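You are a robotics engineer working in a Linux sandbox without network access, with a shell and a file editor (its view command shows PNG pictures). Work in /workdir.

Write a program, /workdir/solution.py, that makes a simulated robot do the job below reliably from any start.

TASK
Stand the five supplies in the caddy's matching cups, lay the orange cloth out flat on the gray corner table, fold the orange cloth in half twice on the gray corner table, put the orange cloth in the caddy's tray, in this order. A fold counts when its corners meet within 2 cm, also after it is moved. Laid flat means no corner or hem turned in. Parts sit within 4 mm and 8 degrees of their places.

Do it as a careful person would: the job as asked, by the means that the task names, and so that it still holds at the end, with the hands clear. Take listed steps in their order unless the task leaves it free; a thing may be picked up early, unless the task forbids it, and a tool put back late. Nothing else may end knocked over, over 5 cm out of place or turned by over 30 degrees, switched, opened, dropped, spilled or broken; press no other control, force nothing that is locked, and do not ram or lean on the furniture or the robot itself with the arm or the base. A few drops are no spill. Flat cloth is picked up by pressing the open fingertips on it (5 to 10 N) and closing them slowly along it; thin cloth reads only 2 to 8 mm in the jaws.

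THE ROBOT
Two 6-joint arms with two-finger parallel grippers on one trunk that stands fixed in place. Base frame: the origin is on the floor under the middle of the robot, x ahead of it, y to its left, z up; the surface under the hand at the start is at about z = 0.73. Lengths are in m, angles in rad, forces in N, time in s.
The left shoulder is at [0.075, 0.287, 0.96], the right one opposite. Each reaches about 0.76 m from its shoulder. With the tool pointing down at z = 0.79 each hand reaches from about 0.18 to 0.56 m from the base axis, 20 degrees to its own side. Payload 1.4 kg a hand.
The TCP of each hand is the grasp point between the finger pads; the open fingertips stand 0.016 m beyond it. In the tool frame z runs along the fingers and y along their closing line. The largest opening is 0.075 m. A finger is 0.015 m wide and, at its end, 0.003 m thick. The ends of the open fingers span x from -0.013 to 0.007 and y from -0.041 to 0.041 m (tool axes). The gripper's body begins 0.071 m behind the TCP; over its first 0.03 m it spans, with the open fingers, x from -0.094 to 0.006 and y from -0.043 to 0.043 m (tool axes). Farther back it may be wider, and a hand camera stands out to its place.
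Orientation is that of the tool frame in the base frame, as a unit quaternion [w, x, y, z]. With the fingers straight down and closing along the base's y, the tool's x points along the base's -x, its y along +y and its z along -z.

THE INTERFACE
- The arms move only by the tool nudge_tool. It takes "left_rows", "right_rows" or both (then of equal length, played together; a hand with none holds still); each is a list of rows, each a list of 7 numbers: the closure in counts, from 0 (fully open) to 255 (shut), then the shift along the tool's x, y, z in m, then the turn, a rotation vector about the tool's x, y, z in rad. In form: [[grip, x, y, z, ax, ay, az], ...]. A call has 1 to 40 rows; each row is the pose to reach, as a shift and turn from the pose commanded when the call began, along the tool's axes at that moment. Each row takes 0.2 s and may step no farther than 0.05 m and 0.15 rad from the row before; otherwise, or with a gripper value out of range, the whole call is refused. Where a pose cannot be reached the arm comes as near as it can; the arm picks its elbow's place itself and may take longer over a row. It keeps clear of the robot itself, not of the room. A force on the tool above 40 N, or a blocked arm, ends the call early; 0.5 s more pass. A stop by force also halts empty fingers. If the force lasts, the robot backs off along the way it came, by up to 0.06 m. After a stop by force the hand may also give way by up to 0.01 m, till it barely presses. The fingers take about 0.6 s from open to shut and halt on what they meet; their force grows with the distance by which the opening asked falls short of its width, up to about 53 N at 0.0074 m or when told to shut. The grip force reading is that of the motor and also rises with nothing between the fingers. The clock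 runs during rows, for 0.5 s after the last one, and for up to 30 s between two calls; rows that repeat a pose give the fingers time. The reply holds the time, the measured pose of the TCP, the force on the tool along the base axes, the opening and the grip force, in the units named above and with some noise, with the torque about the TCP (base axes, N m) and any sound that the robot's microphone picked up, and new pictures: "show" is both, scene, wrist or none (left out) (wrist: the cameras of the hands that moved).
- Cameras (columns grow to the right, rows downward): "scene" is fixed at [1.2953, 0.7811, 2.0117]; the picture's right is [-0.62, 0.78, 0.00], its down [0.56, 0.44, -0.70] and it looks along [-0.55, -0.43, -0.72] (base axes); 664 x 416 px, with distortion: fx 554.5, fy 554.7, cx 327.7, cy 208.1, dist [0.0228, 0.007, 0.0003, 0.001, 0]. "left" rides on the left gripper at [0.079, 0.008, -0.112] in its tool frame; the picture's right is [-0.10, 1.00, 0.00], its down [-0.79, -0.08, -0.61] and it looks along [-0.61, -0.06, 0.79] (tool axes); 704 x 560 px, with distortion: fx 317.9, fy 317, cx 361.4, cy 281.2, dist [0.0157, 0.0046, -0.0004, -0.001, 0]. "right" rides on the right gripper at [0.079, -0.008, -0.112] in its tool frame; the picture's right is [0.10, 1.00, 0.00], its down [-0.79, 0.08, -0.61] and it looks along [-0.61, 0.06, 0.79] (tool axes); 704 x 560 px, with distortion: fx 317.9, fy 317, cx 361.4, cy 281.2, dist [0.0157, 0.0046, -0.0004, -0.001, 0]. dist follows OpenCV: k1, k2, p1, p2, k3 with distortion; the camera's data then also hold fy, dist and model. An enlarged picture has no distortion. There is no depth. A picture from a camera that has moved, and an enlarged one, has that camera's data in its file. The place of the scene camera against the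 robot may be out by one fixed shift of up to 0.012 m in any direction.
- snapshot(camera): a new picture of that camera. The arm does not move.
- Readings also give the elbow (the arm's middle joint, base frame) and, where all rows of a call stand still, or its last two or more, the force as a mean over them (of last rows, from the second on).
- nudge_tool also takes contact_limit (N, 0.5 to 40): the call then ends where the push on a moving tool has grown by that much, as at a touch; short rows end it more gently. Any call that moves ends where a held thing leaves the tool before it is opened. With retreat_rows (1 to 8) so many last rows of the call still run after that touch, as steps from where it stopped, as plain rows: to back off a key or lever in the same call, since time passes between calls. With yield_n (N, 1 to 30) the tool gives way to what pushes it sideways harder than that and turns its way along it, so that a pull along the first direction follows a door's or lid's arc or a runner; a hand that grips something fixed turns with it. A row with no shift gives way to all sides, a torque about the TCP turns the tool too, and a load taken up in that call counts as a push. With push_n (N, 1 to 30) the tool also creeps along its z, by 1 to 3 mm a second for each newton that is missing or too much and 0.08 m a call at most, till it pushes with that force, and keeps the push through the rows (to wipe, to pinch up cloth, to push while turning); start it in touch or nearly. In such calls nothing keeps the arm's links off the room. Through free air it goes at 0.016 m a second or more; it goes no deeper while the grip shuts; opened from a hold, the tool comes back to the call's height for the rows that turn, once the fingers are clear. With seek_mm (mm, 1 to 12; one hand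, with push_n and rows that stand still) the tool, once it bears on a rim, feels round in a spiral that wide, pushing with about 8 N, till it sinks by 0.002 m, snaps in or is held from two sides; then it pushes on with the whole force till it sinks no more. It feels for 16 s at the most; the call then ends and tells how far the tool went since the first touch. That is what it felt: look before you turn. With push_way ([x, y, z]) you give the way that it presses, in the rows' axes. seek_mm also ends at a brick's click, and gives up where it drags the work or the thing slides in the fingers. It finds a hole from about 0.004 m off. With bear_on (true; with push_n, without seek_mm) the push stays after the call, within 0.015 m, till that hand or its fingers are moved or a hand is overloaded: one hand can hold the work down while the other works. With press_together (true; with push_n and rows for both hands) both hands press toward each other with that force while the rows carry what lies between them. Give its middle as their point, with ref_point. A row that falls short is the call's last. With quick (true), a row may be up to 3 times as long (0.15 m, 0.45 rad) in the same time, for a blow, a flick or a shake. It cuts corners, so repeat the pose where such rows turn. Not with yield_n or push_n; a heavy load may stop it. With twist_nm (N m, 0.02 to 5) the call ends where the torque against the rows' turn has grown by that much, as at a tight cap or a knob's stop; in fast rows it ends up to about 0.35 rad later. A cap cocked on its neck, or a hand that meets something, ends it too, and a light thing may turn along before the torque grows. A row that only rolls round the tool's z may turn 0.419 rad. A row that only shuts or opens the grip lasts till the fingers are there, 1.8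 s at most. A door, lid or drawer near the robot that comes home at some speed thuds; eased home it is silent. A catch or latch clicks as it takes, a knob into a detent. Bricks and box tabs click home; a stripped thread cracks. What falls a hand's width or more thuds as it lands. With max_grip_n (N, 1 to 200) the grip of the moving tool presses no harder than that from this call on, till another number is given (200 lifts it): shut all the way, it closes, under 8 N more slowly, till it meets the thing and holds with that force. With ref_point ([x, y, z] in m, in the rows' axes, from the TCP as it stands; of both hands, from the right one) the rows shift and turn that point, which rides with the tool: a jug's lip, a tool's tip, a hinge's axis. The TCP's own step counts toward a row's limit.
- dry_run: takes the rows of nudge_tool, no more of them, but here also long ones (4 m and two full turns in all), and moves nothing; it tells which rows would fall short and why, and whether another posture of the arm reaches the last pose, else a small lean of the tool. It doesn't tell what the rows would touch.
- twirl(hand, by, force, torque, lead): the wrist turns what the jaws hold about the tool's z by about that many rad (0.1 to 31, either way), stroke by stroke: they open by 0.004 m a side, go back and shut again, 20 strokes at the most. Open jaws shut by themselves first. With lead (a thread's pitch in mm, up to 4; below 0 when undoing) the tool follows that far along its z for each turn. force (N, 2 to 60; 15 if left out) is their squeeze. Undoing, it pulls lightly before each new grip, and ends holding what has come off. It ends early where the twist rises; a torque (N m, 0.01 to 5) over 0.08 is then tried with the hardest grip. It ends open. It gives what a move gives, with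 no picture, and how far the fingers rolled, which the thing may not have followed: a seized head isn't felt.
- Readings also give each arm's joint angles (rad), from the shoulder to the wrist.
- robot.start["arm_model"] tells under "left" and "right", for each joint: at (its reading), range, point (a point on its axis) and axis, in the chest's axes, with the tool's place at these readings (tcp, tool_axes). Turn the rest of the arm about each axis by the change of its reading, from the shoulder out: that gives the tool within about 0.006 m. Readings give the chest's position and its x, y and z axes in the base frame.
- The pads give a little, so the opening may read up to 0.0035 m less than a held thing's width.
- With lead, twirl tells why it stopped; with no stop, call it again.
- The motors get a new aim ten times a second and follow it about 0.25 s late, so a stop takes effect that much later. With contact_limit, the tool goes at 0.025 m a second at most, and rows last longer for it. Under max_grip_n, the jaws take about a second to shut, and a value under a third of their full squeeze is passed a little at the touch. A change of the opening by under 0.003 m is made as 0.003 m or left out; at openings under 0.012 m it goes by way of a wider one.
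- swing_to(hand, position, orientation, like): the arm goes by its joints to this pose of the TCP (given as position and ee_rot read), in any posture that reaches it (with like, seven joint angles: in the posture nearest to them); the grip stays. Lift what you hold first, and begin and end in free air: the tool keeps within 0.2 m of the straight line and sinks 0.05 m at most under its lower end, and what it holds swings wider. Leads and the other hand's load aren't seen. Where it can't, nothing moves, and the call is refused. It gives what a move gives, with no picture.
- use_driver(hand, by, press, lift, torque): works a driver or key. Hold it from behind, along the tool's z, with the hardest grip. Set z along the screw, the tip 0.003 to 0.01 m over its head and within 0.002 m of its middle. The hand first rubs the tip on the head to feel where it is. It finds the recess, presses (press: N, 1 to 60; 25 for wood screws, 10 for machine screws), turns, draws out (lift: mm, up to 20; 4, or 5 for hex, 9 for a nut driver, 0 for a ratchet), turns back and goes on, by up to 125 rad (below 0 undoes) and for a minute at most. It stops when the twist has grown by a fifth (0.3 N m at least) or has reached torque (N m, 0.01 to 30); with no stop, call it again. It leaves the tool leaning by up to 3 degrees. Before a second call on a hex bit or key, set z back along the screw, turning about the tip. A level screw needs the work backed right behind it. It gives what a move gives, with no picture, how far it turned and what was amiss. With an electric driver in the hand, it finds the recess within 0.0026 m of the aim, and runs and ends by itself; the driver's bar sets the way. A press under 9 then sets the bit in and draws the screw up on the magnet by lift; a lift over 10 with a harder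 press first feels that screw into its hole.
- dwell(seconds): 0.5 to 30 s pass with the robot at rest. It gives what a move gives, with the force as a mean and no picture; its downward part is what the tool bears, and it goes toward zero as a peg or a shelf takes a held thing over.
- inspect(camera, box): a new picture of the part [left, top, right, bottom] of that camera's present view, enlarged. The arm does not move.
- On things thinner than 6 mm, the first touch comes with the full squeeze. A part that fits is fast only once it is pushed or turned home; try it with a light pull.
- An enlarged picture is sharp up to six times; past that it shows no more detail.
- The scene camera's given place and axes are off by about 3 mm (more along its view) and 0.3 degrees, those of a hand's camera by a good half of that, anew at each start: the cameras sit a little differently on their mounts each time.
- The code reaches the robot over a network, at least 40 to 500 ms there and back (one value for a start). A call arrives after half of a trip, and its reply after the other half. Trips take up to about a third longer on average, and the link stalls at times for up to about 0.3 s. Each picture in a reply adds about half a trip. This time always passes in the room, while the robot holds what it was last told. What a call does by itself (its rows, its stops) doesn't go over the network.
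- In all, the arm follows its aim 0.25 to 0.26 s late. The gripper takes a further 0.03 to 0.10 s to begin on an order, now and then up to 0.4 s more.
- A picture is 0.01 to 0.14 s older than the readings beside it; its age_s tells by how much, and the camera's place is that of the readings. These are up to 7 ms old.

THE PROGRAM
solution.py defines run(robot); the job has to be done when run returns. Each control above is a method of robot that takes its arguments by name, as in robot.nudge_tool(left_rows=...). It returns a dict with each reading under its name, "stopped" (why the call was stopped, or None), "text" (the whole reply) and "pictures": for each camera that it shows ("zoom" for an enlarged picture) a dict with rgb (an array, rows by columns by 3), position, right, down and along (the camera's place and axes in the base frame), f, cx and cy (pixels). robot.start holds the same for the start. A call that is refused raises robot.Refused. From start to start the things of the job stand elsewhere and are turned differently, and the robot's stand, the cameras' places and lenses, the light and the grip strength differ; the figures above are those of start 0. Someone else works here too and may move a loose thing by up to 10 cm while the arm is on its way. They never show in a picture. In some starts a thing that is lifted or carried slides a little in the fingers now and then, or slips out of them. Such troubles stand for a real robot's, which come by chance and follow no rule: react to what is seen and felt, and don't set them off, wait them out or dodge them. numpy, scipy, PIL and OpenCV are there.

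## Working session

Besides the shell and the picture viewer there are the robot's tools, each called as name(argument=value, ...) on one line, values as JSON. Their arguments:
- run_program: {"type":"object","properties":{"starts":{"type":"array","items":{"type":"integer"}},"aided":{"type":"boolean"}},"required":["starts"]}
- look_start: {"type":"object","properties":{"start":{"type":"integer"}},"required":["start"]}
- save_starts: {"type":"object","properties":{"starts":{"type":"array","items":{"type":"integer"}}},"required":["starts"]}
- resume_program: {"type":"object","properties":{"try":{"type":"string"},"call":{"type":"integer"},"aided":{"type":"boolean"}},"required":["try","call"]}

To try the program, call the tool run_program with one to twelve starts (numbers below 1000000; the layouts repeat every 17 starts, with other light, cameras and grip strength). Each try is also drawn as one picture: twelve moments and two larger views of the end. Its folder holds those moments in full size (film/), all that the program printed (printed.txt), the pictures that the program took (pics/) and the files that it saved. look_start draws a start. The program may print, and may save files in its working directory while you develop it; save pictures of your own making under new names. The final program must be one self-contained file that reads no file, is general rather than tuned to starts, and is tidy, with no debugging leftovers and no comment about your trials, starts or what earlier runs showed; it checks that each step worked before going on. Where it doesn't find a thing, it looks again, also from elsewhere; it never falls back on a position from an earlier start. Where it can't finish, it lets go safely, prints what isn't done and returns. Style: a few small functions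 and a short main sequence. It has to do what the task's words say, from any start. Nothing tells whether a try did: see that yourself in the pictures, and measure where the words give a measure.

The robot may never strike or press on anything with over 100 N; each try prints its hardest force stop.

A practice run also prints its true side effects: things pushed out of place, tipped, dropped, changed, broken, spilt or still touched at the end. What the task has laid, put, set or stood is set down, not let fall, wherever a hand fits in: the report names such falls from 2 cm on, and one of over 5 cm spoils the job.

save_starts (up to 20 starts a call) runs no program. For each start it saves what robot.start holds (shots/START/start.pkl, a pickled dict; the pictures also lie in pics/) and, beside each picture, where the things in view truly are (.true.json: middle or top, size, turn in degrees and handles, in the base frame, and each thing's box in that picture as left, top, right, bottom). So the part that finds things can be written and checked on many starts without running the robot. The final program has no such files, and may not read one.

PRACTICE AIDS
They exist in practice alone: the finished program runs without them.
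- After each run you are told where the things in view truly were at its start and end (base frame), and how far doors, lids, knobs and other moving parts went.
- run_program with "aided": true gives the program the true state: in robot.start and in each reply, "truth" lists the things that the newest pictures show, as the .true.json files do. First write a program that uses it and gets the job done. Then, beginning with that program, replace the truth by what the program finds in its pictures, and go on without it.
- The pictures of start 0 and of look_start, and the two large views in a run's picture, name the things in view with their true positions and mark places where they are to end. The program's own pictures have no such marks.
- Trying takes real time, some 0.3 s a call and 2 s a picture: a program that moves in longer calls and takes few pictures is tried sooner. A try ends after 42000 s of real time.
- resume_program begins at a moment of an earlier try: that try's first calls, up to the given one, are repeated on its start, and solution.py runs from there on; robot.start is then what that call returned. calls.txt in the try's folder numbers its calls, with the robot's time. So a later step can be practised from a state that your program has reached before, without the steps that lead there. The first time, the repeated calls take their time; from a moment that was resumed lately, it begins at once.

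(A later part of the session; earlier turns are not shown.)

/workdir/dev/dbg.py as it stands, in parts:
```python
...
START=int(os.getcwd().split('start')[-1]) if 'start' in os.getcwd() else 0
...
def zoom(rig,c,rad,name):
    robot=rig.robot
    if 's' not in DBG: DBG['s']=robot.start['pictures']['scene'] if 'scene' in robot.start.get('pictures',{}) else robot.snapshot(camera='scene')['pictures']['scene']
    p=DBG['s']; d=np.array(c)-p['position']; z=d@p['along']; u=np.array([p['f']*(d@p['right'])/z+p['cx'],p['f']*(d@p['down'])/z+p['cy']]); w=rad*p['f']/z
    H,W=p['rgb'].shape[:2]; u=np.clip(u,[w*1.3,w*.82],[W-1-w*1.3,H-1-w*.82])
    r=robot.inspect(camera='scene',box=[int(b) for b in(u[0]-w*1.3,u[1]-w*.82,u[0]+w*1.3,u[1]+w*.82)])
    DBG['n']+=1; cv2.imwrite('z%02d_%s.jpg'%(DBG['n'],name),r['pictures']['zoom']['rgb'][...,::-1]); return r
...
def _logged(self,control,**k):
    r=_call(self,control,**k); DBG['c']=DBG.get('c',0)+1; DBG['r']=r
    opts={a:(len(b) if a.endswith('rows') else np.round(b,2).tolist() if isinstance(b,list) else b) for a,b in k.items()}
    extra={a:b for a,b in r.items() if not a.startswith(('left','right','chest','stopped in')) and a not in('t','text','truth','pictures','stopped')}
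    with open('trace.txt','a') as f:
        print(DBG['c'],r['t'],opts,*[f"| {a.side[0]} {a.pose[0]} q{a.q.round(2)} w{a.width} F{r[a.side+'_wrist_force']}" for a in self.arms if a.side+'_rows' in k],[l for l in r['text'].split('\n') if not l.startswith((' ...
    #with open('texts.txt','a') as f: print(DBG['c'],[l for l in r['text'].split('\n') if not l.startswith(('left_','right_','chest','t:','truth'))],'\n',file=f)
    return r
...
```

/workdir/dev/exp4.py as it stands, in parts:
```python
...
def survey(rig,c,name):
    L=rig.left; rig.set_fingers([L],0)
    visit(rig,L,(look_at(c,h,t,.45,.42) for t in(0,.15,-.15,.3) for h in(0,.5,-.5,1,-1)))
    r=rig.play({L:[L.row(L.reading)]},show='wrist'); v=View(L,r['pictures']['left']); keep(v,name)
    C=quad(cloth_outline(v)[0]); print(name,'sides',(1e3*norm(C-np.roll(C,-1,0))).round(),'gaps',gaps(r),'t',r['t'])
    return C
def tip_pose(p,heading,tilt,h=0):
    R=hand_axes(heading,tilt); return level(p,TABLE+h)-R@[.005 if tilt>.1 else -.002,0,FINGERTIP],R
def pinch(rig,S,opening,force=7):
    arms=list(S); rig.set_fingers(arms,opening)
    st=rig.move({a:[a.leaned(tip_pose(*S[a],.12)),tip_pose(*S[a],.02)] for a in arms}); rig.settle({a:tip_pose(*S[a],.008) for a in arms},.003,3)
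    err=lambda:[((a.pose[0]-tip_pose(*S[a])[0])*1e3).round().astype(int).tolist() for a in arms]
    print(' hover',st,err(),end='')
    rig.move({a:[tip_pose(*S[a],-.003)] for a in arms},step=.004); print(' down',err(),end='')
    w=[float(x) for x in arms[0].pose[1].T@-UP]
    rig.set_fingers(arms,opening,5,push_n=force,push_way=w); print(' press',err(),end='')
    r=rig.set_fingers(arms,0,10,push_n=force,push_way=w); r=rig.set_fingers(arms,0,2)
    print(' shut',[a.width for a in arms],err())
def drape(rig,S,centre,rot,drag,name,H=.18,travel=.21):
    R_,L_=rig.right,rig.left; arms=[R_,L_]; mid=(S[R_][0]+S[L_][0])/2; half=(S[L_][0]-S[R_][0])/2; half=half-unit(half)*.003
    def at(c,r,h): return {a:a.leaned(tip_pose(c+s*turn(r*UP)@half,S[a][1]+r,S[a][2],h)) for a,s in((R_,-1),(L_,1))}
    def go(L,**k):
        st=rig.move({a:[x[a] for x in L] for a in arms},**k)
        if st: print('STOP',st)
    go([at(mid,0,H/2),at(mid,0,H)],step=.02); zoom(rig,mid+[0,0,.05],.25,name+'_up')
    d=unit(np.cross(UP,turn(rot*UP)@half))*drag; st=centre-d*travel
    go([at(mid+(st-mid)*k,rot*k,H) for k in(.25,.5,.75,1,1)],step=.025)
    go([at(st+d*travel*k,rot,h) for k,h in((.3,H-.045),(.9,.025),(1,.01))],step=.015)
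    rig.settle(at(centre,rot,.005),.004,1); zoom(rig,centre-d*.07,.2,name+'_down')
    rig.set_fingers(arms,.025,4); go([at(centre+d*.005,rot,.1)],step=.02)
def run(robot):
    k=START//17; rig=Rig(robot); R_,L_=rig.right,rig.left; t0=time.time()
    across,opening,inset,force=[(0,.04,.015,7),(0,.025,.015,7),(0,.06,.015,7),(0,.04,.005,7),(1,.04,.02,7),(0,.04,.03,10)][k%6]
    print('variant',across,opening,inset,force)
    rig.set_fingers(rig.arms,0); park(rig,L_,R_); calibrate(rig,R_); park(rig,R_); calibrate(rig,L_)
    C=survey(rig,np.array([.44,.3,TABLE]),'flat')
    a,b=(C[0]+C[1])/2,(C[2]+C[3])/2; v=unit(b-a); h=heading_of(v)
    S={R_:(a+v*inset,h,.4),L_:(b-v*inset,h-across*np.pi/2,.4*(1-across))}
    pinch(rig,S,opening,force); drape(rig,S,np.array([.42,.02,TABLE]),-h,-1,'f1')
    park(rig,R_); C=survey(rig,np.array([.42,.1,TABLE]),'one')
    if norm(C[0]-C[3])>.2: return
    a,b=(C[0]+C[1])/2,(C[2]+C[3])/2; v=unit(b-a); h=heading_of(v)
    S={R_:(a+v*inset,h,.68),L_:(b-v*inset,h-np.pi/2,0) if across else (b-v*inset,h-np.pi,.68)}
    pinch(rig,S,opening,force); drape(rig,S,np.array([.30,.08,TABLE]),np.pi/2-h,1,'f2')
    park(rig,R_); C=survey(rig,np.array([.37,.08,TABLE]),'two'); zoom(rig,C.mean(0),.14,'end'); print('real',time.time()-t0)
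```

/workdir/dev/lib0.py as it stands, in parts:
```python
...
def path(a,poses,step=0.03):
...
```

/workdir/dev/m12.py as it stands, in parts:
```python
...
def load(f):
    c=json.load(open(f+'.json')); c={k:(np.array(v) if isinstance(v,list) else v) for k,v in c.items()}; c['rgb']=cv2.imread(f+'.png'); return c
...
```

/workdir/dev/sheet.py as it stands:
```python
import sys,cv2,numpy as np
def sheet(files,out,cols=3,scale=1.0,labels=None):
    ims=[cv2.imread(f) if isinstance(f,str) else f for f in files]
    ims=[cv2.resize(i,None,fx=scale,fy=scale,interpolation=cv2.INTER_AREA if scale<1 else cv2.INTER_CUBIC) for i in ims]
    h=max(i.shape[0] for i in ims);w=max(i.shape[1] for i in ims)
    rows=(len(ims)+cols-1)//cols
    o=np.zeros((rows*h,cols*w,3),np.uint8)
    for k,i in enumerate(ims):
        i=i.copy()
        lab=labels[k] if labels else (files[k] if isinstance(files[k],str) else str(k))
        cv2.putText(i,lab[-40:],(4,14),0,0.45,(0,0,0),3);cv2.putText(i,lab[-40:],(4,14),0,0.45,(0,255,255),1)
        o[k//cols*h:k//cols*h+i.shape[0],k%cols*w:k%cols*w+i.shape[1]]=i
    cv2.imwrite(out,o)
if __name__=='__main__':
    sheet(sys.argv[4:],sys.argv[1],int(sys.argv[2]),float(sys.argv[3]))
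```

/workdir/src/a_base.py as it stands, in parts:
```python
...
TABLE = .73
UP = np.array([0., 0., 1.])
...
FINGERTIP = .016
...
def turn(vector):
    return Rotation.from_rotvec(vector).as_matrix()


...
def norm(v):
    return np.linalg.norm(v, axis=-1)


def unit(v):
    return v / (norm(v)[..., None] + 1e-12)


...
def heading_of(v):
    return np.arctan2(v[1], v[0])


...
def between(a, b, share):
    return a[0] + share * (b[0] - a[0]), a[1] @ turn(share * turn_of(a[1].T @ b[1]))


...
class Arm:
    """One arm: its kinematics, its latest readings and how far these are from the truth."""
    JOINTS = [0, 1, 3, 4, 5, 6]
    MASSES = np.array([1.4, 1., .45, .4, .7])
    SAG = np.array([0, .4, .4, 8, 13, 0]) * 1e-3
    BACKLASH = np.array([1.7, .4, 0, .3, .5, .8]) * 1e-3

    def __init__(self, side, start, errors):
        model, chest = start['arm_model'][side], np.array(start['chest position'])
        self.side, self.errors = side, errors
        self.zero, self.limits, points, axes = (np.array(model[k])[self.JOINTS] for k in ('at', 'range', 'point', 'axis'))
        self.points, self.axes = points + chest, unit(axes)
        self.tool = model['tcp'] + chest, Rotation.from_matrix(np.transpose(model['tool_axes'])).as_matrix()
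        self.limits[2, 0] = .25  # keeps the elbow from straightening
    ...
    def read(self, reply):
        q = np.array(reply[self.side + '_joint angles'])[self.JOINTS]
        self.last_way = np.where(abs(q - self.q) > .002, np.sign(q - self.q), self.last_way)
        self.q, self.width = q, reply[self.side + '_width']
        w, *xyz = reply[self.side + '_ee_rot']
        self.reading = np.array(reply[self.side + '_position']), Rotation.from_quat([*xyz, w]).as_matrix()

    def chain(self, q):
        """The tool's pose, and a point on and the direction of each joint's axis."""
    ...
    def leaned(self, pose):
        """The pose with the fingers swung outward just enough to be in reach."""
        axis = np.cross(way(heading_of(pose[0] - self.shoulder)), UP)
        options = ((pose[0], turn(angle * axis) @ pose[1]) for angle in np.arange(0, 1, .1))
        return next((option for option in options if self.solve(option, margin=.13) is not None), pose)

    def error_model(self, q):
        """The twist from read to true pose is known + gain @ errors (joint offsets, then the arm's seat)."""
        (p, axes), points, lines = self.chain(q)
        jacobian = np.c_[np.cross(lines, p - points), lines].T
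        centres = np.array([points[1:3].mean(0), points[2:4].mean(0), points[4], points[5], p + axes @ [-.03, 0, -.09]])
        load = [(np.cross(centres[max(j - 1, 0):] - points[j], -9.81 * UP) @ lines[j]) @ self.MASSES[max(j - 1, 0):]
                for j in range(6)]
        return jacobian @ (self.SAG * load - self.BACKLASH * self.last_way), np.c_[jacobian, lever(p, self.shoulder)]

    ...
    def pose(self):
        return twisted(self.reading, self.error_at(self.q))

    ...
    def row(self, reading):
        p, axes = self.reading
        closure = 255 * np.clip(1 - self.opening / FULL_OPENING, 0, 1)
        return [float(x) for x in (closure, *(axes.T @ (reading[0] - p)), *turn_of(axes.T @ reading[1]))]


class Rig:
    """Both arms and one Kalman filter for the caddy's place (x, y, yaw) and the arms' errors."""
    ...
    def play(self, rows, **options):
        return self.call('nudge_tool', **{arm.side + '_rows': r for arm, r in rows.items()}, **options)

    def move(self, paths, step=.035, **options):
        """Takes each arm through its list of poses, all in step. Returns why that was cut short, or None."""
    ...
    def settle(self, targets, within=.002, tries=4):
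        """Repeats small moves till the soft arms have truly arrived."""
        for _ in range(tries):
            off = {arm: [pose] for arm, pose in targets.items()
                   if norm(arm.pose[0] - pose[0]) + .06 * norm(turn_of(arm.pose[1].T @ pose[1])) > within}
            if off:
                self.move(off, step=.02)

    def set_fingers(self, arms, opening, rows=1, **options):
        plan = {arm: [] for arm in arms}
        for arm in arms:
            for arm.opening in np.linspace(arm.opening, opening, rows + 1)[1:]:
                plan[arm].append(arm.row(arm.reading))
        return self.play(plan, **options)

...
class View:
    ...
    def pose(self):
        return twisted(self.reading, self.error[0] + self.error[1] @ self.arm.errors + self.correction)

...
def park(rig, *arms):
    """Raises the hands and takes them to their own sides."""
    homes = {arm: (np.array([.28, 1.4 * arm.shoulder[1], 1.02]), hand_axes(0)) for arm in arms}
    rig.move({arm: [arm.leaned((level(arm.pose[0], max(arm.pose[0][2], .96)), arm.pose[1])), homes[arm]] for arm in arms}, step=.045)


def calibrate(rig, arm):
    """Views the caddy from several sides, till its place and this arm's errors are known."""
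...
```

```bash
cd /workdir; d=$(ls -d runs/*_start3 | tail -1); tail -n +23 $d/trace.txt | cut -c1-330 | grep -a '\[.[a-z]' ; python3 dev/sheet.py dev/s1.png 4 0.6 $d/z*.jpg
```

```text
23 44.7 {'right_rows': 1, 'left_rows': 1} | l [0.296 0.3   1.002] q[-0.01 -0.06  1.78  1.31  1.53 -0.07] w0.04 F[-1.7, 0.5, -1.0] | r [ 0.279 -0.418  1.018] q[-0.42  0.1   1.58  1.49  1.6  -0.4 ] w0.04 F[-0.1, 0.1, -0.3] ["left joints allow a turn about the tool's z of: [2.094, -2.269]", "right joints allow a turn about the tool
24 49.3 {'right_rows': 20, 'left_rows': 20} | l [0.479 0.396 0.779] q[-0.18  0.7   1.7   0.5   1.87  0.89] w0.04 F[2.1, -0.4, 2.2] | r [0.377 0.152 0.773] q[ 0.95  1.1   0.97  0.68  1.52 -0.14] w0.04 F[0.9, 1.6, 1.6] ["left joints allow a turn about the tool's z of: [3.142, -1.047]", "right joints allow a turn about the tool's z
25 50.5 {'right_rows': 2, 'left_rows': 2} | l [0.473 0.398 0.753] q[-0.19  0.76  1.72  0.45  1.87  0.89] w0.04 F[-4.8, -0.6, 1.2] | r [0.369 0.152 0.758] q[ 0.96  1.1   1.02  0.63  1.52 -0.16] w0.04 F[0.7, -0.9, 1.1] ["left joints allow a turn about the tool's z of: [3.142, -1.047]", "right joints allow a turn about the tool's z
26 51.3 {'right_rows': 1} | r [0.369 0.15  0.754] q[ 0.96  1.1   1.03  0.62  1.52 -0.16] w0.04 F[0.3, 0.1, 1.5] ["right joints allow a turn about the tool's z of: [2.269, -1.92]"]
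27 52.5 {'right_rows': 3, 'left_rows': 3} | l [0.472 0.398 0.748] q[-0.19  0.77  1.72  0.44  1.87  0.89] w0.04 F[-2.7, -0.7, 5.0] | r [0.369 0.151 0.748] q[ 0.96  1.11  1.04  0.6   1.52 -0.16] w0.04 F[-2.1, -2.9, 3.1] ["left joints allow a turn about the tool's z of: [3.142, -1.047]", "right joints allow a turn about the tool's 
28 54.1 {'right_rows': 5, 'left_rows': 5, 'push_n': 7, 'push_way': [0.39, 0.0, 0.92]} | l [0.473 0.398 0.747] q[-0.19  0.78  1.72  0.44  1.88  0.89] w0.04 F[-4.7, -1.0, 7.9] | r [0.371 0.154 0.748] q[ 0.96  1.12  1.04  0.59  1.52 -0.16] w0.04 F[-1.3, -3.3, 5.2] ["left joints allow a turn about the tool's z of: [3.142, -1.047]", 
29 64.1 {'right_rows': 10, 'left_rows': 10, 'push_n': 7, 'push_way': [0.39, 0.0, 0.92]} | l [0.487 0.404 0.747] q[-0.19  0.78  1.72  0.37  1.9   0.89] w0.0021 F[-4.4, -0.6, 9.7] | r [0.381 0.172 0.747] q[ 0.96  1.14  1.02  0.5   1.5  -0.16] w0.002 F[0.4, 0.7, 11.0] ["left joints allow a turn about the tool's z of: [3.142, -1.047
30 65.1 {'right_rows': 2, 'left_rows': 2} | l [0.486 0.406 0.747] q[-0.19  0.78  1.72  0.37  1.9   0.89] w0.0021 F[-4.6, -1.3, 9.7] | r [0.381 0.172 0.747] q[ 0.96  1.14  1.02  0.5   1.5  -0.16] w0.002 F[0.6, 0.0, 10.7] ["left joints allow a turn about the tool's z of: [3.142, -1.047]", "right joints allow a turn about the tool'
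31 67.7 {'right_rows': 10, 'left_rows': 10} | l [0.465 0.392 0.891] q[-0.19  0.58  1.42  1.02  1.84  0.89] w0.002 F[-1.4, -0.4, -1.4] | r [0.367 0.15  0.875] q[ 0.96  1.01  0.72  1.04  1.52 -0.16] w0.002 F[-2.7, -3.0, -2.6] ["left joints allow a turn about the tool's z of: [2.967, -1.047]", "right joints allow a turn about the t
32 70.1 {'right_rows': 13, 'left_rows': 13} | l [0.536 0.306 0.938] q[0.02 0.65 1.14 0.99 1.74 0.37] w0.002 F[-6.8, -0.4, -1.4] | r [0.3   0.192 0.929] q[1.15 0.84 0.85 0.99 1.88 0.74] w0.002 F[3.9, 8.6, 1.6] ['left hand out of reach, approached as far as the arm can: row 8 (row 8: the arm would meet the other arm; short by 0.00
33 71.0 {'right_rows': 25, 'left_rows': 25} | l [0.536 0.306 0.938] q[0.02 0.65 1.14 0.99 1.74 0.37] w0.002 F[-4.2, -0.6, -1.8] | r [0.301 0.191 0.93 ] q[1.15 0.84 0.85 1.   1.9  0.78] w0.002 F[2.4, 2.9, 0.9] ['left hand out of reach, approached as far as the arm can: row 1 (row 1: the arm would meet the other arm; short by 0.01
34 74.4 {'right_rows': 18, 'left_rows': 18} | l [0.545 0.084 0.796] q[0.44 1.01 1.06 0.72 1.74 0.43] w0.002 F[-9.5, 4.7, 0.3] | r [0.284 0.064 0.794] q[1.06 0.63 1.74 0.51 1.92 0.96] w0.002 F[1.5, 3.7, 0.2] ["right hand out of reach, approached as far as the arm can: row 14 (row 14: the arm would meet the robot's body; short by 
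35 76.7 {'right_rows': 4, 'left_rows': 4} | l [0.548 0.083 0.797] q[0.44 1.02 1.05 0.72 1.74 0.43] w0.025 F[-4.2, 2.6, 1.0] | r [0.283 0.064 0.794] q[1.06 0.63 1.75 0.51 1.92 0.96] w0.0248 F[0.3, 1.1, 0.2] ["left joints allow a turn about the tool's z of: [2.443, -1.571]", "right joints allow a turn about the tool's z of: [1.047
36 78.3 {'right_rows': 5, 'left_rows': 5} | l [0.551 0.014 0.85 ] q[0.54 1.04 0.81 0.84 1.74 0.45] w0.025 F[-5.4, 3.3, -0.6] | r [0.288 0.016 0.845] q[0.99 0.43 1.83 0.66 1.94 0.99] w0.0248 F[0.6, 2.1, -1.3] ["left joints allow a turn about the tool's z of: [0.349, -1.571]", "right joints allow a turn about the tool's z of: [1.0
37 79.2 {'right_rows': 13} | r [0.285 0.011 0.855] q[0.99 0.41 1.82 0.71 1.94 0.98] w0.0248 F[-0.7, 0.0, -1.8] ['right hand out of reach, approached as far as the arm can: row 1 (row 1: the arm would meet the other arm; short by 0.023 m and 0.0 rad)', "right joints allow a turn about the tool's z of: [1.047, 0.0]"]
38 80.2 {'left_rows': 1} | l [0.55  0.013 0.848] q[0.55 1.04 0.81 0.84 1.74 0.45] w0.0 F[-5.0, 2.9, -1.1] ["left joints allow a turn about the tool's z of: [0.0, -1.571]"]
39 82.6 {'left_rows': 9} | l [0.292 0.166 1.005] q[ 0.51  0.05  1.66  1.31  1.54 -0.04] w0.0 F[1.2, -2.2, 0.6] ["left joints allow a turn about the tool's z of: [0.175, -2.269]"]
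40 83.4 {'left_rows': 1, 'show': 'wrist'} | l [0.292 0.166 1.005] q[ 0.51  0.05  1.66  1.31  1.54 -0.04] w0.0 F[2.2, -1.6, 1.4] ["left joints allow a turn about the tool's z of: [0.175, -2.269]"]
41 84.8 {'right_rows': 1, 'left_rows': 1} | l [0.291 0.166 1.005] q[ 0.51  0.05  1.66  1.31  1.54 -0.04] w0.04 F[1.1, -1.5, -0.3] | r [0.285 0.011 0.856] q[0.99 0.41 1.81 0.72 1.94 0.98] w0.0398 F[-0.1, 0.1, -1.5] ["left joints allow a turn about the tool's z of: [0.175, -2.269]", "right joints allow a turn about the tool's z of
42 89.0 {'right_rows': 18, 'left_rows': 18} | l [0.39  0.173 0.771] q[ 0.17  0.48  2.21  0.17  0.91 -1.17] w0.04 F[-2.7, -0.4, 1.9] | r [0.419 0.058 0.784] q[ 0.66  0.85  1.46  0.45  1.   -0.94] w0.0398 F[-2.2, -1.6, 2.2] ["left joints allow a turn about the tool's z of: [0.873, -3.491]", "right joints allow a turn about the too
43 90.0 {'right_rows': 2, 'left_rows': 2} | l [0.388 0.173 0.754] q[ 0.17  0.55  2.21  0.13  0.91 -1.18] w0.04 F[0.1, -1.4, 1.5] | r [0.412 0.051 0.751] q[ 0.66  0.92  1.48  0.42  1.   -0.96] w0.0398 F[-1.2, -0.5, 3.0] ["left joints allow a turn about the tool's z of: [0.873, -3.491]", "right joints allow a turn about the tool's
44 90.8 {'right_rows': 1} | r [0.413 0.052 0.751] q[ 0.66  0.92  1.48  0.41  1.   -0.96] w0.0398 F[0.1, 0.3, 1.3] ["right joints allow a turn about the tool's z of: [3.142, -1.047]"]
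45 92.1 {'right_rows': 3, 'left_rows': 3} | l [0.389 0.172 0.746] q[ 0.17  0.58  2.2   0.1   0.88 -1.18] w0.04 F[-5.0, -0.1, 6.7] | r [0.414 0.053 0.748] q[ 0.66  0.93  1.48  0.4   1.   -0.96] w0.0398 F[-5.8, -2.4, 3.4] ["left joints allow a turn about the tool's z of: [0.873, -3.491]", "right joints allow a turn about the tool'
46 93.7 {'right_rows': 5, 'left_rows': 5, 'push_n': 7, 'push_way': [0.63, 0.01, 0.78]} | l [0.391 0.17  0.745] q[ 0.17  0.59  2.2   0.1   0.87 -1.18] w0.04 F[-2.7, 1.0, 8.0] | r [0.417 0.057 0.747] q[ 0.66  0.94  1.48  0.37  0.99 -0.95] w0.0398 F[-2.6, -1.9, 5.0] ["left joints allow a turn about the tool's z of: [0.873, -3.491]"
47 98.5 {'right_rows': 10, 'left_rows': 10, 'push_n': 7, 'push_way': [0.63, 0.01, 0.78]} | l [0.398 0.163 0.745] q[ 0.17  0.61  2.19  0.05  0.84 -1.18] w0.0018 F[-4.0, 1.2, 9.9] | r [0.426 0.068 0.745] q[ 0.65  0.96  1.46  0.3   0.95 -0.95] w0.0018 F[-3.9, -2.7, 8.5] ["left joints allow a turn about the tool's z of: [0.873, -3.4
48 99.5 {'right_rows': 2, 'left_rows': 2} | l [0.398 0.163 0.745] q[ 0.17  0.61  2.19  0.05  0.84 -1.18] w0.0018 F[-3.1, 1.2, 9.6] | r [0.426 0.068 0.745] q[ 0.65  0.96  1.46  0.3   0.95 -0.95] w0.0018 F[-3.9, -3.4, 8.6] ["left joints allow a turn about the tool's z of: [0.873, -3.491]", "right joints allow a turn about the tool
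49 102.1 {'right_rows': 10, 'left_rows': 10} | l [0.387 0.169 0.901] q[ 0.21  0.22  1.94  0.75  0.96 -1.14] w0.0017 F[-1.0, -0.3, -1.9] | r [0.408 0.054 0.882] q[ 0.68  0.78  1.16  0.96  1.03 -0.94] w0.0018 F[-1.6, -2.2, -1.0] ["left joints allow a turn about the tool's z of: [0.873, -3.316]", "right joints allow a turn about th
50 104.9 {'right_rows': 10, 'left_rows': 10} | l [0.51  0.139 0.935] q[ 0.2   0.74  1.03  1.21  0.89 -1.35] w0.0017 F[-2.9, 0.5, -0.5] | r [0.506 0.024 0.942] q[ 0.52  0.97  0.6   1.18  1.03 -0.92] w0.0018 F[-7.9, -3.6, -2.2] ["left joints allow a turn about the tool's z of: [0.524, -3.491]", "right joints allow a turn about the
51 109.5 {'right_rows': 20, 'left_rows': 20} | l [0.302 0.139 0.755] q[ 0.34  0.39  2.48  0.01  0.88 -1.2 ] w0.0017 F[2.5, 0.7, 0.3] | r [0.303 0.022 0.756] q[ 0.8   0.58  2.17 -0.11  1.13 -0.61] w0.0018 F[2.7, 1.5, 0.4] ["left joints allow a turn about the tool's z of: [0.698, -3.491]", "right joints allow a turn about the tool
52 110.3 {'right_rows': 1, 'left_rows': 1} | l [0.3   0.139 0.753] q[ 0.35  0.39  2.5  -0.01  0.9  -1.18] w0.0017 F[2.3, 1.4, -0.3] | r [0.301 0.023 0.754] q[ 0.81  0.58  2.18 -0.15  1.14 -0.6 ] w0.0018 F[0.8, 0.0, 2.2] ["left joints allow a turn about the tool's z of: [0.873, -3.491]", "right joints allow a turn about the tool'
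53 112.9 {'right_rows': 4, 'left_rows': 4} | l [0.3   0.139 0.752] q[ 0.36  0.39  2.49 -0.01  0.91 -1.18] w0.0244 F[-0.4, 0.8, 0.9] | r [0.3   0.021 0.753] q[ 0.81  0.58  2.19 -0.15  1.14 -0.6 ] w0.0247 F[-0.2, 0.3, 0.8] ["left joints allow a turn about the tool's z of: [0.873, -3.491]", "right joints allow a turn about the tool
54 114.5 {'right_rows': 5, 'left_rows': 5} | l [0.29 0.14 0.84] q[ 0.36  0.05  2.41  0.43  0.91 -1.18] w0.0244 F[-1.7, 1.0, -2.4] | r [0.291 0.018 0.836] q[ 0.82  0.33  2.11  0.21  1.15 -0.6 ] w0.0247 F[0.3, 0.2, -1.6] ["left joints allow a turn about the tool's z of: [0.873, -3.491]", "right joints allow a turn about the tool's
55 118.6 {'right_rows': 17} | r [ 0.283 -0.417  1.022] q[-0.42  0.11  1.55  1.51  1.58 -0.4 ] w0.0247 F[0.3, 0.0, -0.3] ["right joints allow a turn about the tool's z of: [2.618, -1.745]"]
56 119.6 {'left_rows': 1} | l [0.29  0.139 0.841] q[ 0.36  0.05  2.41  0.43  0.91 -1.18] w0.0 F[-0.7, -0.3, -1.6] ["left joints allow a turn about the tool's z of: [0.873, -3.491]"]
57 121.9 {'left_rows': 8} | l [0.293 0.205 1.011] q[ 0.41 -0.03  1.71  1.34  1.45 -0.64] w0.0 F[-2.0, 2.2, -2.1] ["left joints allow a turn about the tool's z of: [1.396, -2.793]"]
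58 122.7 {'left_rows': 1, 'show': 'wrist'} | l [0.293 0.205 1.011] q[ 0.41 -0.03  1.71  1.34  1.45 -0.64] w0.0 F[-1.7, 2.0, -2.7] ["left joints allow a turn about the tool's z of: [1.396, -2.793]"]
```

View /workdir/dev/s1.png

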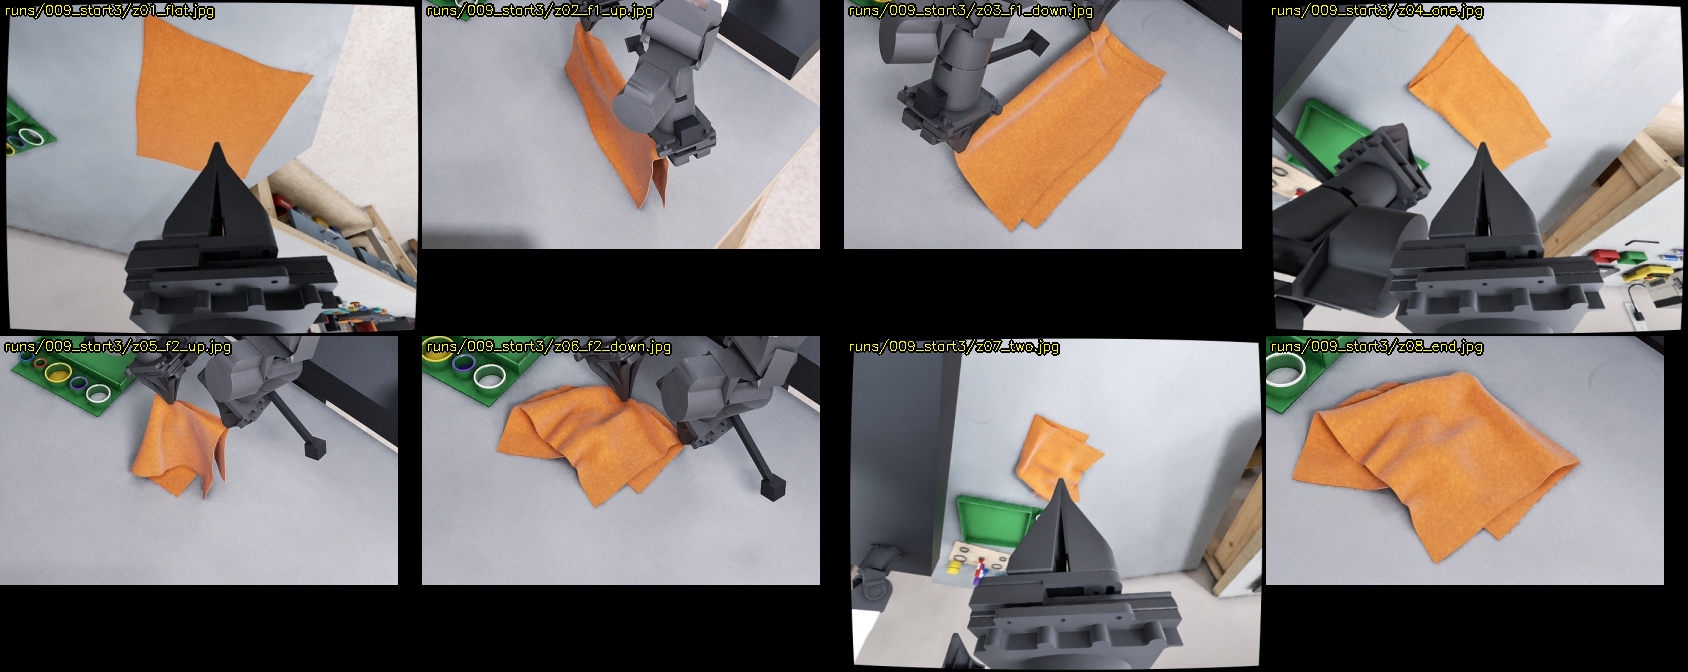

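```bash
cd /workdir
python3 - <<'E'
s=open('dev/dbg.py').read()
s=s.replace("and 'png' not in l and l]","and 'png' not in l and 'joints allow' not in l and l]")
open('dev/dbg.py','w').write(s)
s=open('src/a_base.py').read()
s=s.replace("""    BACKLASH =""","""    STIFFNESS = np.array([80, 80, 80, 20, 10, 10])
    BACKLASH =""")
s=s.replace('''    def error_model(self, q):''','''    def straining(self, force):
        """The reading to aim for so that the soft joints push on what the fingertips touch with this force."""
        (p, axes), points, lines = self.chain(self.q)
        torques = np.cross(lines, p + FINGERTIP * axes[:, 2] - points) @ force
        q, turned = self.chain(self.q + torques / self.STIFFNESS)[0]
        return self.reading[0] + q - p, turned @ axes.T @ self.reading[1]

    def error_model(self, q):''')
s=s.replace('''    def set_fingers(self''','''    def press(self, arms, force):
        """Bears down with so many newtons more; a negative force eases off again."""
        aims = {arm: arm.straining(-force * UP) for arm in arms}
        return self.play({arm: [arm.row(between(arm.reading, aims[arm], k / 4)) for k in (1, 2, 3, 4)] for arm in arms})

    def set_fingers(self''')
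open('src/a_base.py','w').write(s)
s=open('dev/exp4.py').read()
i=s.index('def pinch'); j=s.index('def drape'); k=s.index('def run')
s=s[:i]+'''def pinch(rig,S,opening,force=7,rows=10):
    arms=list(S); rig.set_fingers(arms,opening)
    st=rig.move({a:[a.leaned(tip_pose(*S[a],.1)),tip_pose(*S[a],.02)] for a in arms}); rig.settle({a:tip_pose(*S[a],.008) for a in arms},.003,3)
    err=lambda:[(turn(-S[a][1]*UP)@(a.pose[0]-tip_pose(*S[a])[0])*1e3).round().astype(int).tolist() for a in arms]
    rig.move({a:[tip_pose(*S[a],0)] for a in arms},step=.004); e0=err()
    r=rig.press(arms,force); e1=err()
    r=rig.set_fingers(arms,0,rows); r=rig.set_fingers(arms,0,2)
    print(' pinch',st or '',e0,e1,err(),'F',[r[a.side+'_wrist_force'][2] for a in arms],'w',[a.width for a in arms],end=' ')
    rig.press(arms,-force)
'''+s[j:k]+'''def run(robot):
    k=START//17; rig=Rig(robot); R_,L_=rig.right,rig.left; t0=time.time()
    rig.set_fingers(rig.arms,0); park(rig,L_,R_); calibrate(rig,R_); park(rig,R_); calibrate(rig,L_)
    C=survey(rig,np.array([.44,.3,TABLE]),'flat')
    a,b=(C[0]+C[1])/2,(C[2]+C[3])/2; v=unit(b-a); h=heading_of(v); inset=.012
    S={R_:(a+v*inset,h,.4),L_:(b-v*inset,h,.1)}
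    pinch(rig,S,(.04,.03)[k%2],7); drape(rig,S,np.array([.29,.2,TABLE]),np.pi/2-h,1,'f1')
    park(rig,R_); C=survey(rig,np.array([.36,.2,TABLE]),'one')
    if norm(C[0]-C[1])>.2: return
    force=(7,14,4,22)[k%4]; print('force',force)
    T=[(1,.04,.02,.5,0),(0,.04,.008,.85,0),(1,.07,.02,.15,0),(0,.04,.008,.5,1)] if k<4 else [(0,.06,.015,.5,0),(1,.025,.012,.85,0),(0,.025,.004,.15,0),(1,.04,.012,.5,1)]
    for along,op,inset,f,foldside in T:
        a,b=(C[0],C[3]) if foldside else (C[1],C[2]); n=np.cross(unit(b-a),UP)*(1 if foldside else -1)
        p=a+(b-a)*f+n*inset; hd=heading_of(b-a)-along*np.pi/2
        print('along',along,op,inset,'fold' if foldside else 'open',end=''); pinch(rig,{L_:(p,hd,0)},op,force)
        p0=L_.pose; rig.move({L_:[(p0[0]+.045*UP,p0[1])]}); print(L_.width); zoom(rig,p,.12,'try')
        rig.move({L_:[(p0[0]+.004*UP,p0[1])]}); rig.set_fingers([L_],op,3); rig.move({L_:[(p0[0]+.05*UP,p0[1])]})
    print('real',time.time()-t0)
'''
open('dev/exp4.py','w').write(s)
E
cat src/a_base.py dev/dbg.py dev/exp4.py > solution.py; python3 - <<'E'
import sys; sys.path.insert(0,'/workdir')
import pickle, solution as S, numpy as np
class R: pass
r=R(); r.start=pickle.load(open('/workdir/shots/3/start.pkl','rb')); rig=S.Rig(r); a=rig.right
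print(a.row(a.straining(-7*S.UP)))
E
```

```text
[0.0, -0.002792612985703319, 0.0030751530787150715, 0.010136917165339859, -0.038942616222047706, 0.0014574450487143046, 0.00041885709889687313]
```

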